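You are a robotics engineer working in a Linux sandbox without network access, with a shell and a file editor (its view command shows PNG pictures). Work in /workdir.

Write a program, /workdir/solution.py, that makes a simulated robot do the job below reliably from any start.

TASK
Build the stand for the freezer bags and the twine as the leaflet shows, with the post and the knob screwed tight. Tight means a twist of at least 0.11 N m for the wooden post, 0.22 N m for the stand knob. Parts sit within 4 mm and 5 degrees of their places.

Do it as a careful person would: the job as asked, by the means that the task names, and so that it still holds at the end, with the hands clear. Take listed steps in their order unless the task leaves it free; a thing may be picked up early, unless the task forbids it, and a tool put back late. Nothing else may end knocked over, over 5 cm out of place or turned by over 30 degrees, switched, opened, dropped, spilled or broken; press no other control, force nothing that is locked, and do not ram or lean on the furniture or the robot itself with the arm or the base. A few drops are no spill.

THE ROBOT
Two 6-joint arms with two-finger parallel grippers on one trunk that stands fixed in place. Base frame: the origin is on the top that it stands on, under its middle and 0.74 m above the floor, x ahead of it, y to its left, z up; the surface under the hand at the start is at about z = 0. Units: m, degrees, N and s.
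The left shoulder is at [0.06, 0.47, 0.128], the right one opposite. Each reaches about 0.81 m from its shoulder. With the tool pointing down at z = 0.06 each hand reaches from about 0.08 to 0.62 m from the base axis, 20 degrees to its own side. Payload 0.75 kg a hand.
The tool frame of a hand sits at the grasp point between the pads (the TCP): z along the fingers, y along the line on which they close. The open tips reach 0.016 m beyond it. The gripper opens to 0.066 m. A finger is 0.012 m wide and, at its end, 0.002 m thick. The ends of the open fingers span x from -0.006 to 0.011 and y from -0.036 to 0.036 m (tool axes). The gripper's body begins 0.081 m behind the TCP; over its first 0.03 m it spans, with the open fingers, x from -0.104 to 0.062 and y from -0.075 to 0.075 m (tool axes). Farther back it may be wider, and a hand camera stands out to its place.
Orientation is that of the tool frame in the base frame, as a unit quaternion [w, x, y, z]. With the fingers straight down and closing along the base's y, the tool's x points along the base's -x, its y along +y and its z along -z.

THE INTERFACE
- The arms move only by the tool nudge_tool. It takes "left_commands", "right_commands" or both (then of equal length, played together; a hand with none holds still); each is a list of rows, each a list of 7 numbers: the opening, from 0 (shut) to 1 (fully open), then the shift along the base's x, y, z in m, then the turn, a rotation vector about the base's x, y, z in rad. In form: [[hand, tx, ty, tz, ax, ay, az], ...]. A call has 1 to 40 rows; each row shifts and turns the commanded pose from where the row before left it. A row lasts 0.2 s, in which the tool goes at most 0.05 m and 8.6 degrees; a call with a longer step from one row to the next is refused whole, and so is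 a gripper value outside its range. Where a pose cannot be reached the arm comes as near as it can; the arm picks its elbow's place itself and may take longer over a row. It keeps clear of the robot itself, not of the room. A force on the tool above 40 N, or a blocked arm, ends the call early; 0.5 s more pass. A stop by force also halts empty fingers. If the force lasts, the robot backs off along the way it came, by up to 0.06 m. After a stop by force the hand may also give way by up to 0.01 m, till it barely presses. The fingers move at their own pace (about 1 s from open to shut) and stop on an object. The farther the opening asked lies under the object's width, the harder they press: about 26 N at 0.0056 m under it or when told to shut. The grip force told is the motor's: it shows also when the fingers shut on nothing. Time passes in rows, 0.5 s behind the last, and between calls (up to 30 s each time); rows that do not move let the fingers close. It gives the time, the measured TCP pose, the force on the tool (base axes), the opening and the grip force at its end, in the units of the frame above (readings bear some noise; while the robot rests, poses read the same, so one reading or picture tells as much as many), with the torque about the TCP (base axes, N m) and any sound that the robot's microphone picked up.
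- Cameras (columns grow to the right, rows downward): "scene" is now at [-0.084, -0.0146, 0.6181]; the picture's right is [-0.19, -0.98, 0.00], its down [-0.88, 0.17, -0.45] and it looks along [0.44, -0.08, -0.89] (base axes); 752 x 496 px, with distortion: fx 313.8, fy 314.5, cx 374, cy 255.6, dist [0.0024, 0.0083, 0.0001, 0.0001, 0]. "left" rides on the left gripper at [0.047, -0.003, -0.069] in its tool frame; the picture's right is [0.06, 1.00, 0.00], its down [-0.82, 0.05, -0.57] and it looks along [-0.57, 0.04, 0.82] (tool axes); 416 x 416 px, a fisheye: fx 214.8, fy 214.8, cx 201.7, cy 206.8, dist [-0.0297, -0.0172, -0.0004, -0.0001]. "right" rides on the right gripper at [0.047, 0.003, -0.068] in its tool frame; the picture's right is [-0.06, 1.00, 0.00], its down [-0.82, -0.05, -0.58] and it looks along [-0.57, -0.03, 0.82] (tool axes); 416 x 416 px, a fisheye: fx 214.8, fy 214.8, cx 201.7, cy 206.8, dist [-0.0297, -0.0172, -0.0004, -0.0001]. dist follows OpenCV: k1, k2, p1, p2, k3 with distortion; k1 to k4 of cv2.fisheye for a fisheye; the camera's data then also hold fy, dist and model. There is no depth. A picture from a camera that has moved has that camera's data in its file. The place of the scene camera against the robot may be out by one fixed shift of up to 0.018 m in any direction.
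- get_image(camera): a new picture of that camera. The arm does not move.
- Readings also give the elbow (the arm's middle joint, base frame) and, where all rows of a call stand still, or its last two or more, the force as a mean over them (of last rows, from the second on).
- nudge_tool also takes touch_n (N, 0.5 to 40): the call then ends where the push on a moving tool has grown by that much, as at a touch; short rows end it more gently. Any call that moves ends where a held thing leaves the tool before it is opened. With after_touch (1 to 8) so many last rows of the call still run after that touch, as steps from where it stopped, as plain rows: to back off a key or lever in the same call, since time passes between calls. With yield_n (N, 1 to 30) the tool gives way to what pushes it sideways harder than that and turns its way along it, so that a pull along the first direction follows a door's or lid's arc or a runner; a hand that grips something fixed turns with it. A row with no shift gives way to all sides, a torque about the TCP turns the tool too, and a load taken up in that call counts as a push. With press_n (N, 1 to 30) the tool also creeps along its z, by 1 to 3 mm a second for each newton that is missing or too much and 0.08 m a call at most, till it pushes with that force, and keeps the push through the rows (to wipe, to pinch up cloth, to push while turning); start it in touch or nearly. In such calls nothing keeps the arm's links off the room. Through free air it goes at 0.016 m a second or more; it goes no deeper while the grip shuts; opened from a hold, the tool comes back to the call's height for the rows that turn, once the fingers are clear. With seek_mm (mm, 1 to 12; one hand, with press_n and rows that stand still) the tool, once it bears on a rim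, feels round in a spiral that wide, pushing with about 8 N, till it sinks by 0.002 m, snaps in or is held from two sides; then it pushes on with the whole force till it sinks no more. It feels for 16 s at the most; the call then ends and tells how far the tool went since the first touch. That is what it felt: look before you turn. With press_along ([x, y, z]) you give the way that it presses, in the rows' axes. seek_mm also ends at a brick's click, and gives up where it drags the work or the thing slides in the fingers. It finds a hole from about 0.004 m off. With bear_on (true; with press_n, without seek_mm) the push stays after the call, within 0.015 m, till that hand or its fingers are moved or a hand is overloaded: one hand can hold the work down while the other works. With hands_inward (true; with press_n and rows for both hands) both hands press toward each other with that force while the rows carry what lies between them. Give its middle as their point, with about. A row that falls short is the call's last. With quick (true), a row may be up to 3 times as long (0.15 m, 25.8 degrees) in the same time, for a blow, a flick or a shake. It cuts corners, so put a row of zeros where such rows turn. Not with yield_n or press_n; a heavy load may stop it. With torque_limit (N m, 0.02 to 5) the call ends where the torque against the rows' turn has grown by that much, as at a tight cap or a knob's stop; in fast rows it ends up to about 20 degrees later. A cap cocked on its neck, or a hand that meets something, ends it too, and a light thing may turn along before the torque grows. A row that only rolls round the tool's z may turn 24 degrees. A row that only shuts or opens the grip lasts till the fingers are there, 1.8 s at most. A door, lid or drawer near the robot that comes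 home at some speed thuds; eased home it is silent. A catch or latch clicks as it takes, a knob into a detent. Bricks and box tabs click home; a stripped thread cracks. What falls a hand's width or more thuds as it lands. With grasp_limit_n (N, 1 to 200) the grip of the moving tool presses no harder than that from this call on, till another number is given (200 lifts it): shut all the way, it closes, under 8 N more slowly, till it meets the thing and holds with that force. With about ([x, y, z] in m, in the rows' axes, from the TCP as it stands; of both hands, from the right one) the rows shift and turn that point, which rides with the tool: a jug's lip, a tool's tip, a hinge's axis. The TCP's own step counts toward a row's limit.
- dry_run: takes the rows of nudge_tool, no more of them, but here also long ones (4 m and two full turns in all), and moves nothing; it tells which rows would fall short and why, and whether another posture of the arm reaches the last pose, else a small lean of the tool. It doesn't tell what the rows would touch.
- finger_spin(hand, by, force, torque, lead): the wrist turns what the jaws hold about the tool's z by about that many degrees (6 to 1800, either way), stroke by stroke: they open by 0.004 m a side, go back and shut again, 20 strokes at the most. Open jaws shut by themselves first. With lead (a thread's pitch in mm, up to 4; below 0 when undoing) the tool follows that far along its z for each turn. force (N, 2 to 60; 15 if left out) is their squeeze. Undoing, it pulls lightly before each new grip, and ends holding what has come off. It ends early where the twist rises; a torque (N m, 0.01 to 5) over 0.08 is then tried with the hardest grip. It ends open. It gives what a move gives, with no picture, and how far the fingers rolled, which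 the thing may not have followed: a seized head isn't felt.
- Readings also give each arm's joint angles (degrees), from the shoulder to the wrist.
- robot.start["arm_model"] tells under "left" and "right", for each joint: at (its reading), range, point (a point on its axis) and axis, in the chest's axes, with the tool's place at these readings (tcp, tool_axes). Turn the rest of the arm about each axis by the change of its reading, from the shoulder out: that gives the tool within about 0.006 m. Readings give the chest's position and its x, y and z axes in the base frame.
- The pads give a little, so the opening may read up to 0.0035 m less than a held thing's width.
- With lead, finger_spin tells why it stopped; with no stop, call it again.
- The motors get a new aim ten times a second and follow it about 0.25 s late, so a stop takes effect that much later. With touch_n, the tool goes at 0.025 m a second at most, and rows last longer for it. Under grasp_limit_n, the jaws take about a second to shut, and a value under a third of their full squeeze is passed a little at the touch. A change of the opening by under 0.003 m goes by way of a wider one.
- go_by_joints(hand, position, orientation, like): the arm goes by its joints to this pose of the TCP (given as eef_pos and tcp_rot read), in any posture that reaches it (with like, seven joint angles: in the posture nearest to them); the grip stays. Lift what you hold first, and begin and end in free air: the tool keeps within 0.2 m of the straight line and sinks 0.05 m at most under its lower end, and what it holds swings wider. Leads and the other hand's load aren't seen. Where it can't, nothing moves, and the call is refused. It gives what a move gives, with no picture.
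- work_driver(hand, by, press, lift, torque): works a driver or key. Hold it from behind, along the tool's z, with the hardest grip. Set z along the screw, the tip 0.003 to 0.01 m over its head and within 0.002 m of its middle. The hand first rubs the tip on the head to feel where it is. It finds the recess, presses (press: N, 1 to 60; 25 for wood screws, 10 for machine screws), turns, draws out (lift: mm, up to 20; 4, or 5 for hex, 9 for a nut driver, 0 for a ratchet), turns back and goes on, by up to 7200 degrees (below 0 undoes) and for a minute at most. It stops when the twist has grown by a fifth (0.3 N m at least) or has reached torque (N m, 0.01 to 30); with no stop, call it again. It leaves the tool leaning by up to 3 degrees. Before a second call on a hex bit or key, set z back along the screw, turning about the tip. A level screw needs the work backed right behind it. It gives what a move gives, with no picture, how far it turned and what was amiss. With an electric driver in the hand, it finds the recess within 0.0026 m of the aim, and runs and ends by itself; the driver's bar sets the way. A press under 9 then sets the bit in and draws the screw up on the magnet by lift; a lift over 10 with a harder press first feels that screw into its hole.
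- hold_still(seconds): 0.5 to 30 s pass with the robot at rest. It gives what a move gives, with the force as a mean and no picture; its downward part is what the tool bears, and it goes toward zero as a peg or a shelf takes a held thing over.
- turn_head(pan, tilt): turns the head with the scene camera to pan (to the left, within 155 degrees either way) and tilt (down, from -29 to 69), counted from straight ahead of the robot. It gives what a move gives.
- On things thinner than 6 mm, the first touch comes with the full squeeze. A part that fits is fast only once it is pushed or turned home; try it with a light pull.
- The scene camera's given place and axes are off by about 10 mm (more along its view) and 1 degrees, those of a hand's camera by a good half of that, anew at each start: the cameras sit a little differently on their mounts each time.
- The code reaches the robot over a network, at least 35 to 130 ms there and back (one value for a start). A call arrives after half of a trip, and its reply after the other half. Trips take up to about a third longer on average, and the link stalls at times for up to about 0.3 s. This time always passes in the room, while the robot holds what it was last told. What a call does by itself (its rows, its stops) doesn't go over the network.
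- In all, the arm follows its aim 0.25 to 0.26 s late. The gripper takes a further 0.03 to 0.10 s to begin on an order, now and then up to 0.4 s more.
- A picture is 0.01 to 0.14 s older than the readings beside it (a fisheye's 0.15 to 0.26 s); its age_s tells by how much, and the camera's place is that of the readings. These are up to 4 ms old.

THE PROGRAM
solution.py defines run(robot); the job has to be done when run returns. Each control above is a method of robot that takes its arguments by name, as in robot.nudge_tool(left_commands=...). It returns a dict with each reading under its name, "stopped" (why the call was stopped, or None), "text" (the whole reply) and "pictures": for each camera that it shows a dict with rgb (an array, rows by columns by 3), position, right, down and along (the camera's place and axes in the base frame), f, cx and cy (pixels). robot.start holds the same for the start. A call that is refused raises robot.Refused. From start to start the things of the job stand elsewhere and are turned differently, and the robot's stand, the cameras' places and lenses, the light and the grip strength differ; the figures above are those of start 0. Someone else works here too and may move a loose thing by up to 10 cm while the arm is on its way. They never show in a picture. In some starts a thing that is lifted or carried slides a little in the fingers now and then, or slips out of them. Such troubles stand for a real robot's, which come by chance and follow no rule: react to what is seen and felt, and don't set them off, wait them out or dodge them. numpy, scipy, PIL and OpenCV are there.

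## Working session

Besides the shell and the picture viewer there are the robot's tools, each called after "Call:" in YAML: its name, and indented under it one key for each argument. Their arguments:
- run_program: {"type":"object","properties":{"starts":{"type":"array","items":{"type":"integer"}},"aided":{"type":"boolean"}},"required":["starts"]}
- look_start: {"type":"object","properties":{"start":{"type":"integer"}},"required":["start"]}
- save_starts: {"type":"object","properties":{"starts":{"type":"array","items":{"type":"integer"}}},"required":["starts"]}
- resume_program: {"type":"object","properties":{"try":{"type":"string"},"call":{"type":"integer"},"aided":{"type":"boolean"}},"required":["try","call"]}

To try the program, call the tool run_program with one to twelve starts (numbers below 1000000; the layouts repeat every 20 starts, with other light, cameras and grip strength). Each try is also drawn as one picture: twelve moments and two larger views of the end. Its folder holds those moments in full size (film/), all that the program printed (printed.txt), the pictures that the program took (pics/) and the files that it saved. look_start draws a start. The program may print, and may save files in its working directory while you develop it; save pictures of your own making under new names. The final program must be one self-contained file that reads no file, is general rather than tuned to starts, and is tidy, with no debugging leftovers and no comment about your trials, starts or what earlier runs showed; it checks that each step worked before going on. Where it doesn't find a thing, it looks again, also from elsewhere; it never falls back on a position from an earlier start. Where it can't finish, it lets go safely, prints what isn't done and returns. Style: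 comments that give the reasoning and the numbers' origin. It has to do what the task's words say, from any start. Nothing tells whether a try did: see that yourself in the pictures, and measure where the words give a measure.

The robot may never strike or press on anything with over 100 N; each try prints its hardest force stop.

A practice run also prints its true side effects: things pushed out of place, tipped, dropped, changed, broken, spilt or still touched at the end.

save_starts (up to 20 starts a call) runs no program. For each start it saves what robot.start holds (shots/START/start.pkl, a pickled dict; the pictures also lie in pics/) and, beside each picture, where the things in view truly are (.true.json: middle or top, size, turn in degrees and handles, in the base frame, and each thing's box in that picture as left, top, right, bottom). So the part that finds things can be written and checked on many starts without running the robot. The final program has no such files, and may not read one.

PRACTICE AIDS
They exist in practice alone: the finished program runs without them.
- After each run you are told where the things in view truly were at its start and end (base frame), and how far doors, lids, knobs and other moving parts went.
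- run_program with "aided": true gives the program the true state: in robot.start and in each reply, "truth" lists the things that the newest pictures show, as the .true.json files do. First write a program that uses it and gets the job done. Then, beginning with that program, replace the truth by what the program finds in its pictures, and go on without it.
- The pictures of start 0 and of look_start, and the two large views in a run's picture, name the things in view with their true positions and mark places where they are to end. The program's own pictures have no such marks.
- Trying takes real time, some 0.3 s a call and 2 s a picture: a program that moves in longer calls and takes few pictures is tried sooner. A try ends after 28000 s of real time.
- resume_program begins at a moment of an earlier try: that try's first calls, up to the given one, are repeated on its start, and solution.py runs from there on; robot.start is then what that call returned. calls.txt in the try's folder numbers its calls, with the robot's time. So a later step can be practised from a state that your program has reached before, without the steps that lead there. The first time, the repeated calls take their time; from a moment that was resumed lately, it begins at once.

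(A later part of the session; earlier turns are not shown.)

```bash
cd /workdir && cat src/10_geometry.py src/20_camera.py
```

```text
import cv2
import numpy as np
from numpy.linalg import inv
from scipy.sparse.csgraph import dijkstra
from scipy.spatial.transform import Rotation

# ---------------------------------------------------------------- geometry
# Poses are 4 x 4 matrices in the robot's base frame; lengths are in m, angles in rad.

X, Y, Z = np.eye(3)
FLAT = np.array([1.0, 1.0, 0.0])
DEG = np.pi / 180


def first(entry):
    return entry[0]


def norm(v):
    return np.linalg.norm(v, axis=-1)


def unit(v):
    v = np.asarray(v, float)
    return v / np.maximum(norm(v), 1e-12)[..., None]


def rot(vector):
    return cv2.Rodrigues(np.asarray(vector, float))[0]


def rotvec(matrix):
    return Rotation.from_matrix(matrix).as_rotvec()


def swing(a, b):
    """The shortest rotation vector that takes the direction a to b."""
    axis = np.cross(a, b)
    return unit(axis) * np.arctan2(norm(axis), np.dot(a, b))


def heading(v):
    return np.arctan2(v[..., 1], v[..., 0])


def pose(position=(0, 0, 0), axes=np.eye(3)):
    """One pose, or a stack of them."""
    T = np.zeros(np.broadcast_shapes(np.shape(position)[:-1], np.shape(axes)[:-2]) + (4, 4))
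    T[..., :3, :3], T[..., :3, 3], T[..., 3, 3] = axes, position, 1
    return T


def spin(axis, angles):
    """Poses that turn about an axis through the origin."""
    K, angles = np.cross(np.eye(3), axis), np.asarray(angles)[..., None, None]
    return pose(axes=np.eye(3) + np.sin(angles) * K + (1 - np.cos(angles)) * (K @ K))


def apply(T, points):
    """Points carried by a pose; by a stack of poses, one set of points for each."""
    origin = T[..., None, :3, 3] if T.ndim > 2 else T[:3, 3]
    return np.asarray(points, float) @ np.swapaxes(T[..., :3, :3], -1, -2) + origin


def shifted(T, shift):
    return pose(T[..., :3, 3] + shift, T[..., :3, :3])


def turned(T, vector, pivot):
    R = rot(vector)
    return pose(pivot - R @ pivot, R) @ T


def moved(T, step, pivot):
    """T turned by step[3:] about the pivot and then shifted by step[:3]."""
    return shifted(turned(T, step[3:], pivot), step[:3])


def gap(A, B, pivot):
    """The step for moved() that takes the pose A to B."""
    D = B @ inv(A)
    return np.r_[apply(D, pivot) - pivot, rotvec(D[:3, :3])]


def grid(*axes):
    return np.stack(np.meshgrid(*axes, indexing="ij"), -1).reshape(-1, len(axes))


# ---------------------------------------------------------------- kinematics
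# Link lengths and ranges as robot.start["arm_model"] gives them. The six joints are waist,
# shoulder, elbow, forearm roll, wrist pitch and wrist roll, all counted as on the right arm.

SHOULDERS = {"left": np.array([0.06, 0.47, 0.128]), "right": np.array([0.06, -0.47, 0.128])}
UPPER_ARM, CRANK = np.hypot(0.3, 0.0596), np.arctan2(0.0596, 0.3)
FOREARM, HAND = 0.3, 0.1997
# The working ranges also stay clear of the stretched elbow and of the straight wrist, where
# small moves of the tool would call for large ones of the joints.
JOINT_LOW = np.array([-170, -70, 36, -150, 15, -165]) * DEG
JOINT_HIGH = np.array([170, 66, 160, 150, 120, 165]) * DEG
JOINT_AXES = np.array([Z, Y, Y, Z, Y, Z])
DOWN = np.diag([-1.0, 1.0, -1.0])


def chain(side, q):
    """The frames of the six joints, each turned by its own angle."""
    waist, shoulder, elbow, twist, pitch, roll = np.moveaxis(q, -1, 0)
    frames = [pose(SHOULDERS[side]) @ spin(Z, waist)]
    for link in (spin(Y, shoulder + CRANK), pose(Z * UPPER_ARM) @ spin(Y, elbow - CRANK),
                 pose(Z * FOREARM) @ spin(Z, twist), spin(Y, pitch), spin(Z, roll) @ pose(Z * HAND)):
        frames.append(frames[-1] @ link)
    return frames


def forward(side, q):
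    return chain(side, q)[-1]


def joints(side, T):
    """Joint angles for tool poses, elbow up. Out of reach gives the stretched arm."""
    w = T[..., :3, 3] - HAND * T[..., :3, 2] - SHOULDERS[side]
    bend = np.arccos(np.clip((norm(w) ** 2 - UPPER_ARM**2 - FOREARM**2) / (2 * UPPER_ARM * FOREARM), -1, 1))
    lift = np.arctan2(FOREARM * np.sin(bend), UPPER_ARM + FOREARM * np.cos(bend))
    waist, shoulder, elbow = heading(w), np.arctan2(norm(w[..., :2]), w[..., 2]) - lift - CRANK, bend + CRANK
    M = spin(Y, -shoulder - elbow) @ spin(Z, -waist) @ T
    return np.stack([waist, shoulder, elbow, heading(M[..., 2]), np.arccos(np.clip(M[..., 2, 2], -1, 1)),
                     np.arctan2(M[..., 2, 1], -M[..., 2, 0])], -1)


def aimed(bearing, lean, roll):
    """Tool axes: fingers down, leaned so that they point toward the bearing, then rolled."""
    return rot(Z * bearing) @ rot(-Y * lean) @ DOWN @ rot(Z * roll)


# ---------------------------------------------------------------- pictures


def sample(image, pixels):
    """The image's values at pixel positions of any array shape."""
    flat = np.asarray(pixels, np.float32).reshape(-1, 2)
    count = len(flat)
    padded = np.pad(flat, ((0, -count % 256 if count else 256), (0, 0))).reshape(-1, 256, 2)
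    values = cv2.remap(image, padded, None, cv2.INTER_CUBIC, borderMode=cv2.BORDER_REPLICATE)
    return values.reshape(-1, *image.shape[2:])[:count].reshape(pixels.shape[:-1] + image.shape[2:])


class View:
    """A picture with its lens and the camera's pose (axes: right, down, along)."""

    def __init__(self, picture):
        self.rgb = cv2.GaussianBlur(picture["rgb"].astype(np.float32), (0, 0), 0.6)
        axes = np.array([picture["right"], picture["down"], picture["along"]], float).T
        self.pose = pose(picture["position"], rot(rotvec(axes)))
        self.focal = np.array([picture["f"], picture["fy"]])
        self.centre = np.array([picture["cx"], picture["cy"]])
        self.dist = np.array(picture["dist"], float)
        self.fisheye = picture["model"] == "fisheye"
        # Pixels that show nothing of the room: the border, a fisheye's black corners (its
        # image circle has a radius of 230 px) and, set by the arm, the fingers.
        self.blind = np.ones(self.rgb.shape[:2], np.float32)
        self.blind[3:-3, 3:-3] = 0
        if self.fisheye:
            self.blind[norm(self.pixels() - self.centre) > 222] = 1
        self.softened = {}

    def soft(self, blur):
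        """The logarithm of the blurred picture, in which a contrast is the same in any light."""
        if blur not in self.softened:
            self.softened[blur] = np.log(cv2.GaussianBlur(self.rgb, (0, 0), blur / 2) + 6)
        return self.softened[blur]

    def likeness(self, colour):
        """For each pixel, how well (0 to 1) it suits a colour.

        A colour is a range each of lightness, redness and blueness. All three are counted from
        the grey table's, which takes out the lamp's and the camera's cast."""
        table = self.project(grid(np.arange(0, 0.5, 0.02), np.arange(-0.45, 0.45, 0.02), [0]))
        table = np.vstack([table[self.shows(table)], self.centre])
        red, green, blue = cv2.split(self.soft(1) - np.median(sample(self.soft(1), table), 0))
        likeness = 1
        for value, (low, high), fade in zip(((red + green + blue) / 3, red - green, blue - green),
                                            colour, (0.25, 0.07, 0.08)):
            likeness = likeness * np.clip(1 - np.maximum(low - value, value - high) / fade, 0, 1)
        return likeness.astype(np.float32)

    @property
    def eye(self):
        return self.pose[:3, 3]

    def pixels(self):
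        return np.moveaxis(np.indices(self.blind.shape)[::-1], 0, -1).astype(float)

    def project(self, points):
        x, y, z = np.moveaxis((np.asarray(points, float) - self.eye) @ self.pose[:3, :3], -1, 0)
        k = self.dist
        if self.fisheye:
            r = np.hypot(x, y) + 1e-12
            angle = np.minimum(np.arctan2(r, z), 1.5)
            scale = angle * np.polyval([*k[::-1], 1], angle**2) / r
            u, v = x * scale, y * scale
        else:
            z = np.maximum(z, 0.3 * np.hypot(x, y))
            a, b = x / z, y / z
            r2 = a * a + b * b
            scale = np.polyval([k[4], k[1], k[0], 1], r2)
            u = a * scale + 2 * k[2] * a * b + k[3] * (r2 + 2 * a * a)
            v = b * scale + 2 * k[3] * a * b + k[2] * (r2 + 2 * b * b)
        return np.stack([u, v], -1) * self.focal + self.centre

    def rays(self, pixels):
        d = (np.asarray(pixels, float) - self.centre) / self.focal
        if self.fisheye:
            angle = r = norm(d)[..., None]
            for _ in range(8):
                angle = np.minimum(r / np.polyval([*self.dist[::-1], 1], angle**2), 1.5)
            local = np.concatenate([unit(d) * np.sin(angle), np.cos(angle)], -1)
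        else:
            d = cv2.undistortPoints(d.reshape(-1, 1, 2), np.eye(3), self.dist).reshape(d.shape)
            local = unit(np.concatenate([d, np.ones_like(d[..., :1])], -1))
        return local @ self.pose[:3, :3].T

    def shows(self, pixels):
        return sample(self.blind, pixels) < 0.5

    def cover(self, balls):
        """Marks spheres (x, y, z, radius) that stand before the camera as blind."""
        for ball in balls[(balls[:, :3] - self.eye) @ self.pose[:3, 2] > 2 * balls[:, 3]]:
            skin = self.project(ball[:3] + ball[3] * unit(grid(*[[-1, 0, 1]] * 3)))
            cv2.fillConvexPoly(self.blind, cv2.convexHull(skin.astype(np.int32)), 1)

    def trace(self, outline):
        """An outline in the picture: its pixels and the unit normals that point outward."""
        points, along, outward = np.moveaxis(outline, -2, 0)[:3]
        pixels = self.project(points)
        normals = unit(self.project(points + 1e-4 * along) - pixels)[..., ::-1] * [-1, 1]
        side = np.sum((self.project(points + 1e-4 * outward) - pixels) * normals, -1)
        return pixels, normals * np.where(side < 0, -1, 1)[..., None]

    def edges(self, pixels, normals, contrast, reach):
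        """The likeliest edge within reach (px) along each normal: its offset and a weight.

        contrast is the direction in RGB in which the inside differs from the outside, or
        zero where any change of colour counts."""
        steps = np.arange(-reach - 1, reach + 1.1, 0.5)
        line = pixels[:, None] + steps[:, None] * normals[:, None]
        beside = normals[:, None, ::-1] * [-1, 1]
        profile = sum(sample(self.rgb, line + k * beside) for k in (-1, 0, 1)) / 3
        change = profile[:, :-2] - profile[:, 2:]
        slope = np.where(contrast.any(1)[:, None],
                         np.maximum(np.sum(change * contrast[:, None], -1), 0), norm(change))
        before, here, after = slope[:, :-2], slope[:, 1:-1], slope[:, 2:]
        steps = steps[2:-2]
        merit = ((here > before) & (here >= after)) * np.sqrt(here) * np.exp(-(steps / reach) ** 2 / 2)
        best = np.arange(len(pixels)), merit.argmax(1)
        bend = np.maximum(2 * here[best] - before[best] - after[best], 1e-6)
        offsets = steps[best[1]] + np.clip((after[best] - before[best]) / bend / 4, -0.25, 0.25)
        # Grain makes slopes of 2 to 3 grey levels a pixel; from 8 on an edge counts fully.
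        weights = np.clip((here[best] - 2.5) / 5.5, 0, 1) * (merit[best] > 0)
        return offsets, weights * self.shows(pixels + offsets[:, None] * normals)


# An outline is an array (n, 4, 3): for each of its samples the point, the direction along the
# edge, a direction out of the thing, and the expected contrast (see View.edges).

ANY, LIGHTER, DARKER, LESS_BLUE = np.zeros(3), unit([1, 1, 1]), unit([-1, -1, -1]), -Z


def line(a, b, count, outward, contrast=ANY):
    a, b = np.asarray(a, float), np.asarray(b, float)
    points = a + (b - a) * (np.arange(count)[:, None] + 0.5) / count
    return np.stack(np.broadcast_arrays(points, unit(b - a), outward, contrast), 1)


def arc(centre, radius, count, middle=0.0, half=np.pi, contrast=ANY):
    angles = middle + half * ((2 * np.arange(count) + 1) / count - 1)
    outward = np.stack([np.cos(angles), np.sin(angles), 0 * angles], 1)
    return np.stack(np.broadcast_arrays(centre + radius * outward, np.cross(Z, outward), outward, contrast), 1)


def placed(T, outline):
    """An outline taken from a thing's own frame to the pose T, or to each of a stack."""
    result = np.broadcast_to(outline, T.shape[:-2] + outline.shape).copy()
    result[..., :3, :] = outline[:, :3] @ np.swapaxes(T[..., None, :3, :3], -1, -2)
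    result[..., 0, :] += T[..., None, :3, 3]
    return result


def in_sight(eye, points, screens):
    """Which points none of the screening things hides, or nearly hides, from the eye."""
    shares = np.linspace(0.05, 0.99, 70)[:, None]
    rays = eye + (points - eye) * shares[..., None]
    slack = np.minimum(0.01 * shares, 0.25 * (1 - shares)) * norm(points - eye)
    seen = np.ones(len(points), bool)
    for thing in screens:
        seen &= (thing.distance(rays) > slack).all(0)
    return seen


def doubt(shifts, turns, axes=np.eye(3)):
    """The covariance of a step (see moved), from its spreads along and about the given axes."""
    frame = np.kron(np.eye(2), axes)
    return frame @ np.diag(np.r_[np.ones(3) * shifts, np.ones(3) * turns] ** 2 + 1e-12) @ frame.T


class Fit:
    """The pose at which a shape's outline lies on the picture's edges.

    covariance says how far the guess may be off, as a step about the pivot. support is the
    share of the visible outline that met an edge, count the number of such samples, and
    information the inverse covariance of what the picture alone says."""

    def __init__(self, view, shape, guess, covariance, pivot=None, screens=(), reach=5, step=np.zeros(6)):
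        pivot = guess[:3, 3] if pivot is None else pivot
        self.prior, self.step, self.pose = inv(covariance), step.copy(), moved(guess, step, pivot)
        swell = 0
        for index, reach in enumerate(np.r_[np.geomspace(reach, 2, 4), 2]):
            if index % 3 == 0:
                whole = shape.outline(apply(inv(self.pose), view.eye))
                own = whole[in_sight(view.eye, apply(self.pose, whole[:, 0]), screens)]
            outline = placed(self.pose, own)
            points = outline[:, 0]
            pixels, normals = view.trace(outline)
            visible = view.shows(pixels)
            offsets, weights = view.edges(pixels, normals, outline[:, 3], reach)
            weights = weights * visible
            slopes = np.stack([np.sum((view.project(points + 1e-5 * axis) - pixels) * normals, 1) / 1e-5
                               for axis in (X, Y, Z)], 1)
            # Single edges are good to 0.2 px, but neighbours err together: count 0.55 px, and
            # for edges close to the camera the 0.25 mm to which the shapes are known.
            noise = np.hypot(0.55, 0.00025 * norm(slopes))
            slopes = np.hstack([slopes, np.cross(points - pivot - self.step[:3], slopes)])
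            for _ in range(4):
                misses = offsets - np.sum((view.project(apply(self.pose, own[:, 0])) - pixels) * normals, 1)
                trust = weights / (1 + (1.8 * (misses - swell) / (noise * reach)) ** 2) ** 2 / noise**2
                # Glare and blur swell or shrink the whole outline by about 0.7 px, which must
                # not be taken for nearness.
                shares = trust / (trust.sum() + 1 / 0.7**2)
                swell, pull = shares @ misses, (slopes - shares @ slopes).T * trust
                self.information = pull @ slopes
                self.step += np.linalg.solve(self.information + self.prior, pull @ misses - self.prior @ self.step)
                self.pose = moved(guess, self.step, pivot)
        self.count = np.sum(weights * (np.abs(misses - np.clip(swell, -0.7, 0.7)) < 1.7 * noise))
        self.visible = visible.sum()
        # A scrap of outline proves little, so at least 40 % of the whole counts as visible.
        self.support = self.count / max(self.visible, 0.4 * len(whole), 1)

    def merit(self):
        """The support, less what it took to get there from the guess."""
        return self.support - 0.004 * self.step @ self.prior @ self.step


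def edge_merit(view, outlines, blur):
    """How well outlines (..., n, 4, 3) lie on edges when a few pixels (blur) don't matter."""
    image = view.soft(blur)
    pixels, normals = view.trace(outlines)
    change = sample(image, pixels - blur * normals) - sample(image, pixels + blur * normals)
    contrast = outlines[..., 3, :]
    step = np.where(contrast.any(-1), np.sum(change * contrast, -1), norm(change))
    # Capped, so that the whole outline counts for more than a few hard edges.
    return np.mean(np.clip(step / 0.5, -0.5, 1) * view.shows(pixels), -1)


def search(view, shape, guess, covariance, screens=(), pivot=None):
    """A Fit whose guess may be many pixels off: it starts from the best of a cloud of poses."""
    pivot = guess[:3, 3] if pivot is None else pivot
    outline = placed(guess, shape.outline(apply(inv(guess), view.eye)))
    outline = outline[in_sight(view.eye, outline[:, 0], screens)]
    outline = placed(pose(-pivot), outline[::1 + len(outline) // 70])
    random, root = np.random.default_rng(0), np.linalg.cholesky(covariance)
    cloud = np.zeros((1, 6))
    for scatter, count, blur in ((1.2, 1500, 5), (0.35, 40, 3), (0.12, 30, 2)) if len(outline) else ():
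        cloud = np.vstack([cloud, (cloud + scatter * random.normal(size=(count, *cloud.shape))).reshape(-1, 6)])
        steps = cloud @ root.T
        poses = pose(pivot + steps[:, :3], Rotation.from_rotvec(steps[:, 3:]).as_matrix())
        merit = edge_merit(view, placed(poses, outline), blur) - 0.002 * norm(cloud) ** 2
        cloud = cloud[np.argsort(-merit)[:15]]
    fits = [Fit(view, shape, guess, covariance, pivot, screens, 5, step) for step in (np.zeros(6), root @ cloud[0])]
    return max(fits, key=Fit.merit)
```

```bash
cd /workdir && cat src/30_shapes.py src/35_hand.py
```

```text
# ---------------------------------------------------------------- shapes
# A shape's frame sits in the middle of its underside, z up. Each gives the distance of points
# to it, and its outline as seen from an eye.


def solid(*beyond):
    """The distance to a solid, from how far a point lies beyond each pair of its faces."""
    return np.sqrt(sum(np.maximum(b, 0) ** 2 for b in beyond)) + np.minimum(np.max(beyond, 0), 0)


class Round:
    """A turned part, given by the corners (radius, height; in mm) of its profile from the foot up.

    It may have a bore (its radius), and stripes (heights at which its side changes colour)."""

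    def __init__(self, *corners, bore=0, stripes=()):
        self.corners = np.array(corners) / 1000
        self.radius, self.height = self.corners.max(0)
        self.width = 2 * self.radius
        self.body = self.corners[self.corners[:, 0] > 0.35 * self.radius, 1].max()  # its height without a stud
        self.bore, self.stripes = bore / 1000, np.array(stripes) / 1000

    def distance(self, p):
        r, z = np.hypot(p[..., 0], p[..., 1]), p[..., 2]
        return np.min([solid(r - radius, np.abs(z - height / 2) - height / 2)
                       for radius, height in ((self.radius, self.body), self.corners[-1])], 0)

    def outline(self, eye):
        radii, heights = self.corners.T
        # Each face of the profile shows within an angle to either side of the eye's bearing.
        outward, upward = np.diff(np.r_[0, radii, 0]), np.r_[0, np.diff(heights), 0]
        beside = np.r_[0, radii] + outward * (eye[2] - np.r_[heights[0], heights]) / (upward + 1e-9)
        shown = np.arccos(np.clip(beside / (norm(eye[:2]) + 1e-9), -1, 1))
        slopes = np.arctan2(upward, outward)
        pieces = [arc(Z * self.height, self.bore, 14 * (self.bore > 0 and eye[2] > self.height), contrast=DARKER)]
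        for sign in (-1, 1):
            # The outline runs along a face where that turns away, and from face to face along a rim.
            for k, (radius, height) in enumerate(self.corners):
                half, side = abs(shown[k + 1] - shown[k]) / 2, rot(Z * sign * shown[k])[:, 0]
                if 0.3 < shown[k] < np.pi - 0.3:
                    ends = side * radii[k - 1] + Z * heights[k - 1], side * radius + Z * height
                    pieces.append(line(*ends, int(np.sqrt(upward[k] / 0.0003)), side))
                if slopes[k + 1] > slopes[k]:
                    count, middle = round(half * (3 + radius / 0.003)), sign * (shown[k] + shown[k + 1]) / 2
                    pieces.append(arc(Z * height, radius, count, middle, half))
        for height in self.stripes:
            half = 0.8 * np.arccos(self.radius / max(norm(eye[:2]), self.radius))
            pieces.append(arc(Z * height, self.radius, int(8 * half), 0, half))
        return placed(spin(Z, heading(eye)), np.concatenate(pieces))

    def balls(self):
        """Spheres (x, y, z, radius) that fill it: a row along its axis, or rings if it is stout."""
        size = min(self.radius, 0.008)
        ring = arc(0 * Z, self.radius - size, 8 if self.radius > size else 1)[:, 0]
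        heights = np.linspace(size, self.height - size, int(self.height / 0.012) + 1)
        return np.array([[x, y, z, size] for z in heights for x, y, _ in ring])


class Slab:
    """A flat block, long along its x, with holes (x, radius) on its middle line."""

    def __init__(self, length, width, height, holes=(), hole_contrast=DARKER):
        self.length, self.width, self.height = length, width, height
        self.holes, self.hole_contrast = holes, hole_contrast

    def distance(self, p):
        return solid(np.abs(p[..., 0]) - self.length / 2, np.abs(p[..., 1]) - self.width / 2,
                     np.abs(p[..., 2] - self.height / 2) - self.height / 2)

    def sides(self):
        """For each side: its outward direction, its foot's middle and half its straight span."""
        half = np.array([self.length, self.width, 0]) / 2
        return [(side, side * half, along * (0.95 * half - 0.003))
                for side, along in ((X, Y), (-X, Y), (Y, X), (-Y, X))]

    def outline(self, eye):
        pieces = [arc(X * x + Z * self.height, radius, 16, contrast=self.hole_contrast)
                  for x, radius in self.holes]
        for side, foot, span in self.sides():
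            top = foot + Z * self.height
            # A side face that shows as a sliver (0.3 to 4 px) blurs its two edges into one.
            face = norm(np.cross(unit(np.cross(foot - eye, span)), unit(np.cross(top - eye, span))))
            face *= np.sign((eye - foot) @ side)
            for middle in [top] if face < 0.0015 else [top, foot] if face > 0.018 else []:
                pieces.append(line(middle - span, middle + span, int(norm(span) / 0.0027), side))
        return np.concatenate(pieces)

    def balls(self):
        size = self.height / 2
        return grid(np.linspace(-1, 1, 15) * (self.length / 2 - size),
                    np.linspace(-1, 1, 3) * (self.width / 2 - size), [size], [size])


class Tray(Slab):
    """A floor with a low rim, of which only the upper edge shows well."""

    FLOOR = 0.004

    def distance(self, p):
        beyond = np.maximum(np.abs(p[..., 0]) - self.length / 2, np.abs(p[..., 1]) - self.width / 2)
        return np.minimum(solid(beyond, p[..., 2] - self.FLOOR),
                          solid(np.abs(beyond + 0.003) - 0.003, p[..., 2] - self.height))

    def outline(self, eye):
        return np.concatenate([line(foot + Z * self.height - span, foot + Z * self.height + span, 24, side)
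                               for side, foot, span in self.sides()])


class Balls:
    """Spheres, as rows of x, y, z and radius."""

    def __init__(self, rows):
        self.rows = np.array(rows, float)

    def distance(self, p):
        centres = self.rows[:, :3]
        squares = norm(p)[..., None] ** 2 - 2 * p @ centres.T + norm(centres) ** 2
        return np.min(np.sqrt(np.abs(squares)) - self.rows[:, 3], -1)


class Thing:
    """A shape at a pose."""

    def __init__(self, shape, T):
        self.shape, self.pose = shape, T

    @property
    def foot(self):
        return self.pose[:3, 3]

    def distance(self, points):
        return self.shape.distance(apply(inv(self.pose), points))


class Upper:
    """The outline of a shape above a height."""

    def __init__(self, shape, height):
        self.shape, self.height = shape, height

    def outline(self, eye):
        whole = self.shape.outline(eye)
        return whole[whole[:, 0, 2] > self.height]


class Group:
    """Things fixed to each other. The first ones give the outline; the others only take up room."""

    def __init__(self, outlined, others=()):
        self.outlined, self.others = list(outlined), list(others)

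    def distance(self, p):
        return np.min([member.distance(p) for member in self.outlined + self.others], 0)

    def outline(self, eye):
        pieces = []
        for member in self.outlined:
            outline = placed(member.pose, member.shape.outline(apply(inv(member.pose), eye)))
            rest = [other for other in self.outlined + self.others if other is not member]
            pieces.append(outline[in_sight(eye, outline[:, 0], rest)])
        return np.concatenate(pieces)


# ---------------------------------------------------------------- the kit
# Sizes are measured in close pictures. Colours are ranges for View.likeness.

SOCKET_X, SOCKET_FLOOR, BASE_TOP = 0.064, 0.006, 0.026
MARBLE = Slab(0.216, 0.104, 0.024, [(-SOCKET_X, 0.0086), (SOCKET_X, 0.0086)], LESS_BLUE)
YOKE = Slab(0.168, 0.036, 0.010, [(-SOCKET_X, 0.006), (0, 0.005), (SOCKET_X, 0.006)])
STUD = Round((4, 0), (4, 40))
POST = Round((12, 0), (12, 140), (4, 140), (4, 162))
ROD = Round((5, 0), (5, 167), (2, 177))
# A rod is a mirror. Seen along its length it melts into the ground, and only its point shows surely.
ROD_POINT = Upper(ROD, 0.15)
ROLL = Round((21.8, 1), (23.5, 3), (23.5, 127), (21.8, 129), (10, 130), bore=8.8, stripes=(46, 79))
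SPOOL = Round((22, 2), (25.3, 5), (25.3, 95), (22, 98), (10, 100), bore=9)
KNOB = Round((17.2, 0), (17, 24))

# The rack is part of its tray; the post and the two rods stand in it at these places.
RACK_PLACES = np.array([[0.056, 0.04, Tray.FLOOR], [-0.004, 0.04, Tray.FLOOR], [-0.058, 0.04, Tray.FLOOR]])
RACK = Slab(0.178, 0.051, 0.03, list(zip(RACK_PLACES[:, 0], (0.0127, 0.0057, 0.0057))))
POST_TRAY = Group([Thing(Tray(0.198, 0.188, 0.01), pose()), Thing(RACK, pose([0, 0.04, Tray.FLOOR]))])
# The refill tray has two pegs, and two bars that bear the yoke.
BAR_TOP = 0.016
REFILL_TRAY = Group([Thing(Tray(0.21, 0.19, 0.01), pose())],
                    [Thing(Round((6, 0), (6, 20)), pose([x, 0.04, 0])) for x in (-0.05, 0.05)]
                    + [Thing(Slab(0.01, 0.05, BAR_TOP), pose([x, -0.05, 0])) for x in (-0.035, 0.035)])
# An A3 board that leans back by 28 degrees, and the prop behind it. Its frame is at its lower edge.
BOARD = spin(X, 62 * DEG) @ pose([0, 0.1485, -Tray.FLOOR])
LEAFLET = Group([Thing(Tray(0.42, 0.297, Tray.FLOOR), BOARD)], [Thing(Slab(0.42, 0.08, 0.2), pose(Y * 0.155))])

WHITE = (0.15, 2), (-0.08, 0.08), (-0.1, 0.08)
GREY = (-0.7, 0.3), (-0.08, 0.08), (-0.06, 0.1)
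BLACK = (-3, -0.45), (-0.11, 0.08), (-0.06, 0.12)
STEEL = (-2, 2), (-0.2, 0.2), (-0.2, 0.2)
WOOD = (-0.9, 0.3), (0.24, 0.5), (-0.7, -0.25)
TWINE = (-0.7, 0.35), (0.1, 0.23), (-0.5, -0.2)
BEIGE = (-0.3, 0.6), (0.04, 0.17), (-0.33, -0.14)
BLUE = (-0.7, 0.7), (-0.8, -0.22), (0.1, 0.6)
GREEN = (-0.9, 0.2), (-0.5, -0.15), (-0.3, -0.06)


# ---------------------------------------------------------------- the hand

FULL_OPENING, FINGERTIP = 0.066, 0.016
# Spheres (x, y, z, radius; tool frame) that cover one finger, with y counted from its pad ...
FINGER_BALLS = np.array([(3, 1, 12, 4), (-1, 3, 3, 5), (5, 3, 3, 5), (-4, 6, -7, 7), (7, 6, -7, 7),
                         (-7, 10, -20, 9), (9, 10, -20, 9), (-11, 15, -35, 12), (11, 15, -35, 12),
                         (-13, 18, -52, 15), (13, 18, -52, 15), (-9, 18, -72, 15), (9, 18, -72, 15)]) / 1000
# ... and the rest of the hand: the fingers' rail, the camera, the body, its motor and the wrist.
HAND_BALLS = np.array([*grid([-9, 9], range(-63, 64, 21), [-94], [16]), (51, 0, -87, 12), (32, 0, -90, 8),
                       (-15, 0, -115, 34), (-62, 0, -128, 22), (-97, -12, -120, 24), (-97, 12, -120, 24),
                       (0, 0, -160, 42), (0, 0, -200, 40)]) / 1000
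LINK_BALLS = grid([0], [0], np.linspace(0, 0.27, 7), [0.042])

# The cameras' nominal places in the tool frame, from the robot's description.
MOUNTS = {"left": pose([0.0471, -0.0028, -0.068], rot([-0.4899, -0.4618, 1.4603])),
          "right": pose([0.047, 0.0028, -0.0677], rot([-0.4691, -0.498, 1.575]))}


class Fingers:
    """Both fingers at an opening, in the tool frame."""

    # Straight edges of one finger, triangulated from hand-camera pictures: both ends in mm
    # (y from the pad), the number of samples, and the side on which the room shows.
    EDGES = [((6.1, 0.1, 16.1), (-0.5, 0.0, 16.0), 4, Z),
             ((-2.89, 0.28, 13.25), (-23.41, 5.93, -44.77), 24, -X),
             ((17.55, 22.82, -31.84), (8.73, 2.97, 12.77), 20, Z),
             ((8.81, 5.85, -38.9), (9.42, 7.95, -45.5), 6, -X),
             ((13.77, 6.95, -47.69), (18.67, 7.56, -52.94), 8, -Z),
             ((17.58, 7.82, -55.82), (8.04, 7.62, -55.91), 8, Z),
             ((-18.51, 7.49, -57.55), (-19.04, 7.71, -61.97), 4, -X)]
    # Corners of a hull round that finger, in the same frame.
    HULL = [(8, -0.5, 17), (-2, -0.5, 17), (8, 3, 17), (-28, 6, -57), (-20, 6, -80),
            (27, 6, -52), (27, 6, -80), (24, 34, -47), (24, 34, -80)]

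    def __init__(self, width):
        self.width = width

    def both(self, millimetres):
        points = np.array(millimetres) / 1000 + Y * self.width / 2
        return points, points * [1, -1, 1]

    def outline(self, eye=None):
        return np.concatenate([line(*ends, count, outward, DARKER)
                               for a, b, count, outward in self.EDGES for ends in self.both([a, b])])

    def hide(self, view, tool):
        """Marks the fingers as blind in their camera's view."""
        for corners in self.both(self.HULL):
            between = corners[:, None, None] + (corners - corners[:, None])[:, :, None] * np.linspace(0, 1, 5)[:, None]
            hull = cv2.convexHull(view.project(apply(tool, between.reshape(-1, 3))).astype(np.int32))
            cv2.fillConvexPoly(view.blind, hull, 1)
            cv2.polylines(view.blind, [hull], True, 1, 5)


def find_mount(view, side, width):
    """Where the camera truly sits on the tool (up to 13 mm off), from the open fingers."""
    view.pose = MOUNTS[side]
    fingers = Fingers(width)
    shifts = grid(*[np.arange(-0.016, 0.0161, 0.002)] * 3)
    outlines = np.repeat(fingers.outline()[None, ::2], len(shifts), 0)
    outlines[:, :, 0] += shifts[:, None]
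    guess = pose(shifts[edge_merit(view, outlines, 4).argmax()])
    fit = Fit(view, fingers, guess, doubt(0.005, 0.6 * DEG), pivot=view.eye, reach=10)
    return fit.support, inv(fit.pose) @ MOUNTS[side]
```

```bash
cd /workdir && cat src/40_find.py src/50_robot.py
```

```text
# ---------------------------------------------------------------- what is on the table

# Where things are looked for: as far as either arm reaches.
TABLE = np.array([[-0.2, -0.6], [0.62, 0.6]])
# The robot's own fixtures: the camera's pole, which leans back, and the arms' pedestals.
TRUNK = Balls([[0, 0, 0, 0.055]] + [[-z / 3, 0, z, 0.028] for z in np.arange(0.04, 0.45, 0.03)]
              + [[x, y, z, radius] for y in (-0.47, 0.47)
                 for x, z, radius in ((0.06, -0.01, 0.115), (0.06, 0.12, 0.07), (-0.09, 0, 0.08))])


class Trouble(Exception):
    """A step did not work out."""


class Item(Thing):
    """A named thing on the table; its pose is None while that isn't known.

    marks are pairs of a colour and points in its frame that show that colour from any side.
    rests are the ways in which it can rest on the table, headings (degrees) how it may be turned."""

    def __init__(self, name, shape, marks, rests=(np.eye(4),), headings=(0, 360)):
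        super().__init__(shape, None)
        self.name, self.marks, self.rests, self.headings = name, marks, rests, headings
        self.on_stand = False

    def lost(self):
        """Forgets where it was, and gives the trouble to raise."""
        self.pose, self.on_stand = None, False
        return Trouble(f"the {self.name} is not where it was")

    def upright(self, T):
        """Whether it is a round thing on end, whose heading can't be seen and doesn't matter."""
        return isinstance(self.shape, Round) and abs(T[2, 2]) > 0.9


class Seat:
    """Where a part belongs, in the base's frame.

    mouth is the height at which its foot meets the stud, socket or rod, and play about how far
    it may end off that one's middle. A threaded part at first stands higher by thread, and is
    tight at the torque."""

    def __init__(self, x, z, mouth, play=0.0007, thread=0.0, torque=None):
        self.pose, self.mouth, self.play, self.thread, self.torque = pose([x, 0, z]), mouth, play, thread, torque

    @property
    def entry(self):
        """How far the part goes down from the mouth without being turned."""
        return self.mouth - self.pose[2, 3] - self.thread


class Part(Item):
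    """An item that goes onto the stand. holds are the heights over its foot at which to grip it."""

    def __init__(self, name, shape, marks, seat, holds, rests=(np.eye(4),)):
        super().__init__(name, shape, marks, rests)
        self.seat, self.holds = seat, holds
        # The turns that leave it looking the same.
        self.twins = spin(Z, np.arange(0, 360, 15 if isinstance(shape, Round) else 180) * DEG)
        # 7 mm on either side is twice what the hand strays on its way down.
        self.opening = min(shape.width + 0.014, FULL_OPENING)


def along_axis(*heights):
    return np.outer(heights, Z)


class World:
    """What is known of the things on the table."""

    def __init__(self):
        marble, stud = Thing(MARBLE, pose(Z * (BASE_TOP - MARBLE.height))), Thing(STUD, pose())
        self.stand = Item("marble base", Group([marble], [stud]), [
            (WHITE, grid([-0.03, 0.03, -0.09, 0.09], [0, -0.035, 0.035], [BASE_TOP]))], headings=(0, 180))
        leaflet = Item("leaflet", LEAFLET, [
            (WHITE, apply(BOARD, grid([0, -0.1, 0.1, -0.18, 0.18], [-0.135, -0.01], [Tray.FLOOR])))],
            headings=(-126, -50))
        self.post_tray = Item("post tray", POST_TRAY, [
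            (GREEN, grid([0, -0.07, 0.07], [-0.03, -0.07], [Tray.FLOOR])),
            (GREY, grid([-0.078, -0.03, 0.025, 0.078], [0.035], [0.025]))])
        refill_tray = Item("refill tray", REFILL_TRAY, [
            (BEIGE, grid([0, -0.08, 0.08], [0.01, 0.07], [Tray.FLOOR])),
            (WOOD, grid([-0.04, 0.04], [-0.05], [BAR_TOP + YOKE.height]))])
        self.trays = [self.post_tray, refill_tray]

        shoulder, tip = BASE_TOP + POST.body, SOCKET_FLOOR + ROD.height
        self.post = Part("post", POST, [(WOOD, along_axis(0.08, 0.05, 0.065, 0.095, 0.11, 0.125))],
                         Seat(0, BASE_TOP, STUD.height, thread=0.005, torque=0.11), [0.122, 0.1])
        self.rods = [Part("rod", ROD, [(STEEL, along_axis(0.09, 0.06, 0.12, 0.15))],
                          Seat(x, SOCKET_FLOOR, BASE_TOP), [0.125, 0.145]) for x in (-SOCKET_X, SOCKET_X)]
        self.roll = Part("bag roll", ROLL, [(BLUE, along_axis(0.09, 0.075, 0.1, 0.002))],
                         Seat(SOCKET_X, BASE_TOP, tip, play=0.002), [0.1, 0.08])
        self.spool = Part("twine spool", SPOOL, [(TWINE, along_axis(0.06, 0.01, 0.025, 0.04, 0.075))],
                          Seat(-SOCKET_X, BASE_TOP, tip, play=0.002), [0.082, 0.06])
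        self.yoke = Part("yoke", YOKE, [(WOOD, grid([0.02, -0.02, 0.045, -0.045], [-0.008, 0.008], [YOKE.height]))],
                         Seat(0, shoulder, BASE_TOP + POST.height), [0.005], [pose(Z * (BAR_TOP - Tray.FLOOR))])
        self.knob = Part("knob", KNOB, [(BLACK, grid([0, -0.008, 0.008], [0, -0.008, 0.008], [KNOB.height / 2]))],
                         Seat(0, shoulder + YOKE.height, BASE_TOP + POST.height, thread=0.0077, torque=0.22), [0.012])
        # In the leaflet's order.
        self.parts = [self.post, *self.rods, self.roll, self.spool, self.yoke, self.knob]
        # In the order in which they are looked for: tall things first, since they hide others.
        self.items = [self.stand, self.roll, *self.trays, leaflet, self.post, *self.rods,
                      self.spool, self.yoke, self.knob]

    def things(self, *without):
        return [item for item in self.items if item.pose is not None and item not in without]

    def distance(self, points, *without):
        """From points to the nearest thing, the robot's trunk or the table."""
        return np.min([points[..., 2], TRUNK.distance(points)]
                      + [thing.distance(points) for thing in self.things(*without)], 0)

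    def has_room(self, part, T):
        """Whether a part could be there without being inside another thing."""
        return self.distance(apply(T, part.shape.balls()[:, :3]), part).min() > 0

    def racked(self, part):
        """The pose that the post or a rod has in the rack; None for the other things."""
        users = [self.post, *self.rods]
        if part in users and self.post_tray.pose is not None:
            return pose(apply(self.post_tray.pose, RACK_PLACES[users.index(part)]))
        return None

    def in_rack(self, part):
        place = self.racked(part)
        return place is not None and norm(part.foot - place[:3, 3]) < 0.02 and part.upright(part.pose)

    def ground(self, places, item):
        """The height of what the item would rest on at these places."""
        heights = np.zeros(np.shape(places)[:-1])
        for tray in self.trays if isinstance(item, Part) else ():
            if tray.pose is not None:
                heights = np.maximum(heights, Tray.FLOOR * (tray.distance(places * FLAT) < 0))
        return heights

    def goal(self, part):
        """The pose in which a part is let go of on the stand."""
        return shifted(self.stand.pose @ part.seat.pose, Z * part.seat.thread)

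    def attach(self, part):
        """From now on the part belongs to the stand. Those without play also show where that is."""
        self.items.remove(part)
        group = self.stand.shape
        (group.outlined if part is self.post else group.others).append(Thing(part.shape, part.seat.pose))


class Finder:
    """Looks for one item in one view."""

    def __init__(self, view, item, world):
        self.view, self.item, self.world = view, item, world
        self.maps = [view.likeness(colour) for colour, _ in item.marks]

    def tint(self, poses, screens=()):
        """How well the colours suit each pose. The first mark must; the others only add to it."""
        result = 1
        for index, (likeness, (_, points)) in enumerate(zip(self.maps, self.item.marks)):
            points = apply(poses, points)
            pixels = self.view.project(points)
            seen = self.view.shows(pixels)
            if screens:
                seen &= in_sight(self.view.eye, points, screens)
            share = np.sum(sample(likeness, pixels) * seen, -1) / np.maximum(seen.sum(-1), 0.3 * seen.shape[-1])
            result = result * (0.6 + 0.4 * share if index else share)
        return result

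    def check(self, guess):
        """Fits the outline from a guess a few pixels off. Gives a score (0 to 1) and the pose."""
        anchor, screens = apply(guess, self.item.marks[0][1].mean(0)), self.world.things(self.item)
        covariance = doubt([0.006, 0.006, 0.0002], 0.5 * DEG if self.item.upright(guess) else [DEG, DEG, 5 * DEG])
        fit = Fit(self.view, self.item.shape, guess, covariance, anchor, screens)
        # The tilt only makes up for the camera's error; the thing itself rests as it did.
        return fit.support * self.tint(fit.pose, screens), moved(guess, fit.step * [1, 1, 0, 0, 0, 1], anchor)

    def candidates(self, rest, area):
        """Poses on a grid over the area at which the colours are about right."""
        view, item, anchor = self.view, self.item, apply(rest, self.item.marks[0][1][0])
        # Three pixels apart; the large things, whose marks are wide, get by with five.
        pitch = (3 if isinstance(item, Part) else 5) * norm(view.eye - np.r_[area.mean(0), anchor[2]]) / view.focal[0]
        places = grid(*[np.arange(*span, pitch) for span in area.T], [anchor[2]])
        places[:, 2] += self.world.ground(places, item)
        pixels = view.project(places)
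        near = sample(cv2.dilate(self.maps[0], np.ones((7, 7))), pixels) * view.shows(pixels) > 0.5
        turns = spin(Z, np.arange(*item.headings, 360 if item.upright(rest) else 6) * DEG) @ shifted(rest, -anchor)
        poses = shifted(turns, places[near, None]).reshape(-1, 4, 4)
        return poses, self.tint(poses)

    def sweep(self, area):
        """The best score and pose in the area, over all the ways in which the item can rest."""
        found = [(0, None)]
        for rest in self.item.rests:
            poses, merit = self.candidates(rest, area)
            if not len(poses):
                continue
            best = np.argsort(-merit)[:np.clip(np.sum(merit >= 0.45 * merit.max()), 1, 12000)]
            poses, merit = poses[best], np.sqrt(np.maximum(merit[best], 0))
            # Poses that are seen from about the same side share one outline.
            eyes = apply(inv(poses), [self.view.eye])[:, 0]
            sides = np.round(unit(eyes) * 5) @ [1, 16, 256]
            for side in np.unique(sides):
                outline = self.item.shape.outline(eyes[sides == side].mean(0))
                outlines = placed(poses[sides == side], outline[::1 + len(outline) // 50])
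                merit[sides == side] *= edge_merit(self.view, outlines, 3)
            ends = apply(poses, np.vstack([0 * X, X, Z]) * 0.05)
            for _ in range(8):
                best = merit.argmax()
                score, T = self.check(poses[best])
                if not isinstance(self.item, Part) or self.world.has_room(self.item, T):
                    found.append((score, T))
                merit[norm(ends - ends[best]).max(1) < 0.015] = -1
        return max(found, key=first)

    def find(self):
        """The score and the pose: where the item was, or else anywhere on the table."""
        guesses = [T for T in (self.item.pose, self.world.racked(self.item)) if T is not None]
        best = max([(0, None), *map(self.check, guesses)], key=first)
        elsewhere = self.sweep(TABLE) if best[0] < 0.6 else best
        return elsewhere if elsewhere[0] > best[0] + 0.15 else best


# ---------------------------------------------------------------- the robot


class Link:
    """The robot's controls, and its newest readings."""

    def __init__(self, robot):
        self.robot, self.reading = robot, robot.start

    def call(self, control, **arguments):
        try:
            reply = getattr(self.robot, control)(**arguments)
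        except self.robot.Refused as refusal:
            raise Trouble(f"the robot refused {control}: {refusal}") from refusal
        if "left_eef_pos" in reply:
            self.reading = reply
        return reply

    def picture(self, camera):
        # A picture is up to 0.26 s old, so the camera has to have been at rest for that long.
        self.call("hold_still", seconds=0.5)
        return View(self.call("get_image", camera=camera)["pictures"][camera])


class Arm:
    """One arm. Its poses are true ones: the readings, corrected by what its camera has shown."""

    # The motors' readings are off by an angle at each joint (most at the wrist) and a shift.
    SPREAD = np.r_[np.array([1, 0.5, 0.3, 3, 1.8, 1.8]) * DEG, 0.006, 0.004, 0.003]

    def __init__(self, link, side):
        self.link, self.side = link, side
        self.mount = MOUNTS[side]
        self.error = np.zeros(9)
        self.trim = np.eye(4)  # what the last sight of the base showed beyond that error
        self.command = self.read
        self.opening = min(self.width, FULL_OPENING)
        # The part in the hand, and its pose in the tool frame: as last seen, and as it was taken.
        self.load = self.grip = self.taken = None

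    @property
    def read(self):
        quaternion = np.roll(self.link.reading[self.side + "_tcp_rot"], -1)
        return pose(self.link.reading[self.side + "_eef_pos"], Rotation.from_quat(quaternion).as_matrix())

    @property
    def angles(self):
        return joints(self.side, self.read)

    @property
    def width(self):
        return self.link.reading[self.side + "_grip_width"]

    @property
    def twist(self):
        """The torque with which the tool turns what it holds clockwise."""
        return -np.dot(self.link.reading[self.side + "_wrist_torque"], self.read[:3, 2])

    @property
    def tool(self):
        return self.frames(self.angles)[-1] @ self.trim

    def frames(self, q):
        return shifted(np.array(chain(self.side, q + self.error[:6])), self.error[6:])

    def motors(self, tool):
        """The joint readings at which the tool truly has this pose."""
        return joints(self.side, shifted(tool @ inv(self.trim), -self.error[6:])) - self.error[:6]

    def bearing(self, point):
        return heading(point - SHOULDERS[self.side])

    def balls(self, q, width, loaded=True, links=(2,)):
        """Spheres that cover the hand, its load and the forearm (link 2) at joint readings q."""
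        frames, finger = self.frames(q), FINGER_BALLS + [0, width / 2, 0, 0]
        sets = [(frames[5], np.vstack([finger, finger * [1, -1, 1, 1], HAND_BALLS]))]
        sets += [(frames[index], LINK_BALLS) for index in links]
        if loaded and self.load:
            sets.append((frames[5] @ self.grip, self.load.shape.balls()))
        return (np.concatenate([apply(T, rows[:, :3]) for T, rows in sets], -2),
                np.concatenate([rows[:, 3] for _, rows in sets]))

    def sensitivity(self, pivot):
        """How the camera's pose, as a step about the pivot, changes with the error."""
        frames = self.frames(self.angles)
        axes, points = np.einsum("nij,nj->ni", frames[:, :3, :3], JOINT_AXES), frames[:, :3, 3]
        return np.block([[np.cross(axes, pivot - points).T, np.eye(3)], [axes.T, np.zeros((3, 3))]])

    def look(self):
        view = self.link.picture(self.side)
        view.pose = self.tool @ self.mount
        Fingers(self.width).hide(view, self.tool)
        return view

    def play(self, commands):
        """Runs commanded poses as rows."""
        for start in range(0, len(commands), 40):
            rows, last = [], self.command
            for command in commands[start:start + 40]:
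                rows.append([self.opening / FULL_OPENING, *gap(last, command, last[:3, 3]).tolist()])
                last = command
            reply = self.link.call("nudge_tool", **{self.side + "_commands": rows})
            stopped = reply["stopped"] or "".join(key for key in reply if "out of reach" in key)
            self.command = last
            if stopped:
                self.anchor()
                raise Trouble(f"the {self.side} arm stopped: {stopped}")

    def anchor(self):
        """Sets the command outright. Rows only change it, and after a stop it is known but roughly."""
        self.command = shifted(self.read, Z * 0.006)  # the tool hangs about that far under it
        self.link.call("go_by_joints", hand=self.side, position=self.command[:3, 3].tolist(),
                       orientation=list(self.link.reading[self.side + "_tcp_rot"]))

    def slack(self, q):
        """How far each joint's command has to lead for it to turn backward, and forward.

        As measured in slow moves: shoulder and elbow are lifted against a friction that grows
        with the hand's overhang, and come down almost by themselves."""
        places = self.frames(q)[:, :3, 3]
        overhangs = norm((places[4:].mean(0) - places[1:3]) * FLAT)
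        return (-np.r_[0.1, [3.6, 2.9] * overhangs, 0.1, 0.15, 0.1] * DEG,
                np.r_[0.1, -0.7 * overhangs, 0.1, 0.15, 0.1] * DEG)

    def drive(self, q, pace):
        """Takes all joints' commands evenly to q, by at most pace (m) and 7.5 degrees a row."""
        ends = joints(self.side, self.command), q
        way = forward(self.side, np.linspace(*ends, 11))
        steps = np.array([gap(a, b, a[:3, 3]) for a, b in zip(way, way[1:])])
        count = int(10 * max(norm(steps[:, :3]).max() / pace, norm(steps[:, 3:]).max() / (7.5 * DEG))) + 1
        self.play(forward(self.side, np.linspace(*ends, count + 1)[1:]))

    def swing_to(self, q):
        """A long move through free air, to the joint readings q."""
        self.drive(q + np.where(q < self.angles, *self.slack(q)), 0.025)

    def creep(self, step, pivot):
        """A short move (see moved). A joint that has to turn about gets its whole lead at once."""
        q, goal = self.angles, self.motors(moved(self.tool, step, pivot))
        lead, (backward, onward) = joints(self.side, self.command) - q, self.slack(q)
        self.drive(goal + np.where(goal < q, np.minimum(lead, backward), np.maximum(lead, onward)), 0.007)

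    def relax(self):
        """Takes off whatever the tool pushes with."""
        self.drive(self.angles + np.mean(self.slack(self.angles), 0), 0.007)

    def settle(self, tool, point=(0, 0, 0), within=0.001):
        """Edges sideways till a point of the tool frame is right over or under where it has to go."""
        tool = shifted(tool, Z * (apply(self.tool, point) - apply(tool, point)))
        for _ in range(8):
            pivot = apply(self.tool, point)
            step = gap(self.tool, tool, pivot)
            if norm(step[:2]) < within and norm(step[3:]) < 0.4 * DEG + 4 * within:
                break
            self.creep(0.8 * step, pivot)

    def glide(self, tool, point=(0, 0, 0)):
        """Goes straight up or down to a pose, steering a point of the tool frame.

        Friction shows as up to 5 N on the way down, so 8 N mean that something bears the tool.
        Then, or if the tool does not follow, the push is taken off and the result is False."""
        way = np.sign(apply(tool, point)[2] - apply(self.tool, point)[2])
        gone = behind = borne = 0
        while behind < 0.015 and borne < 8:
            pivot = apply(self.tool, point)
            step = gap(self.tool, tool, pivot)
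            left = way * step[2]
            if left < 0.001:
                return True
            # Short strides at the start, and at the end of a way down.
            stride = min(np.clip(gone / 2 if way > 0 else min(gone, left / 2), 0.003, 0.012), max(left, 0.002))
            self.creep(np.r_[0.7 * step[:2], way * stride, 0.7 * step[3:]], pivot)
            went = way * (apply(self.tool, point)[2] - pivot[2])
            gone, behind = gone + went, 0 if went > 0.5 * stride else behind + min(stride - went, stride)
            borne = self.link.reading[self.side + "_force"][2] if way < 0 else 0
        self.relax()
        return False

    def roll_to(self, angle, pace=20 * DEG):
        """Rolls the wrist alone, to a reading of its joint."""
        change = angle - joints(self.side, self.command)[5]
        self.play(self.command @ spin(Z, np.linspace(0, change, int(abs(change) / pace) + 2)[1:]))

    def jaws(self, opening):
        if abs(opening - self.opening) > 0.001:
            self.opening = float(opening)
            self.play([self.command] * 3)


class Head:
    """The scene camera. Its error is a shift, and a turn about its own axes."""

    SPREAD = np.r_[[0.013] * 3, [1 * DEG] * 3]

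    def __init__(self, link):
        self.link = link
        self.error = np.zeros(6)
        self.read = self.mount = self.trim = np.eye(4)

    @property
    def tool(self):
        return shifted(self.read @ pose(axes=rot(self.error[3:])), self.error[:3])

    def sensitivity(self, pivot):
        axes = self.read[:3, :3]
        return np.block([[np.eye(3), np.cross(axes.T, pivot - self.read[:3, 3]).T], [np.zeros((3, 3)), axes]])

    def look(self, pan, arms):
        # Tilted by 66 degrees it shows the table from the leaflet to behind the shoulders.
        if norm(np.subtract(self.link.reading["head pan, tilt"], [pan, 66])) > 1:
            self.link.call("turn_head", pan=pan, tilt=66)
        view = self.link.picture("scene")
        self.read = view.pose
        view.pose = self.tool
        view.cover(TRUNK.rows)
        for arm in arms:
            view.cover(np.column_stack(arm.balls(arm.angles, arm.width, links=(1, 2))))
        return view


class Bearings:
    """A Kalman filter over the stand's place and the errors of all three cameras.

    The base is large, sharp-edged and level, so each sight of it says where a camera truly is."""

    def __init__(self, stand, cameras):
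        self.stand = stand
        self.covariance = np.diag(np.concatenate([np.zeros(3)] + [c.SPREAD for c in cameras]) ** 2)
        ends = 3 + np.cumsum([len(c.SPREAD) for c in cameras])
        self.slots = {c: slice(end - len(c.SPREAD), end) for c, end in zip(cameras, ends)}

    def sight(self, camera, view, screens, drifts=(0.0003, 0.015)):
        """Takes in a view of the stand and corrects the view's pose. False if it isn't there.

        The stand is loose; it is allowed the first of the drifts (m) that explains the view."""
        trim, camera.trim = camera.trim, np.eye(4)
        view.pose = camera.tool @ camera.mount
        pivot = self.stand.foot.copy()
        H = np.zeros((6, len(self.covariance)))
        H[[0, 1, 5], [0, 1, 2]] = 1
        H[:, self.slots[camera]] = -camera.sensitivity(pivot)
        # What the error model leaves over: 0.7 mm and 0.25 degrees at the tool.
        lever = np.eye(6)
        lever[:3, 3:] = np.cross(np.eye(3), pivot - camera.tool[:3, 3]).T
        jitter = lever @ doubt(0.0007, 0.25 * DEG) @ lever.T
        for drift in drifts:
            covariance = self.covariance.copy()
            covariance[:3, :3] += np.diag([drift, drift, 2 * drift / MARBLE.length]) ** 2
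            expected = H @ covariance @ H.T + jitter
            fit = search(view, self.stand.shape, self.stand.pose, expected, screens)
            noise = inv(fit.information + 1e-3 * fit.prior)
            measured, weight = noise @ (fit.information + fit.prior) @ fit.step, inv(expected + noise)
            # A corner of the stand confirms its place; to move it takes more. 28 is the chi-square
            # that six degrees of freedom pass once in 10000.
            if (fit.count > max(0.65 * fit.visible, 22) and measured @ weight @ measured < 28 if drift < 0.001
                    else fit.count > 35 and fit.support > 0.6):
                break
        else:
            camera.trim = trim
            view.pose = camera.tool @ camera.mount
            return False
        gain = covariance @ H.T @ weight
        change, self.covariance = gain @ measured, covariance - gain @ H @ covariance
        self.stand.pose = moved(self.stand.pose, H[:, :3] @ change[:3], pivot)
        for other, slot in self.slots.items():
            other.error += change[slot]
        camera.trim = inv(camera.tool) @ self.stand.pose @ inv(fit.pose) @ view.pose @ inv(camera.mount)
        view.pose = camera.tool @ camera.mount
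        return True
```

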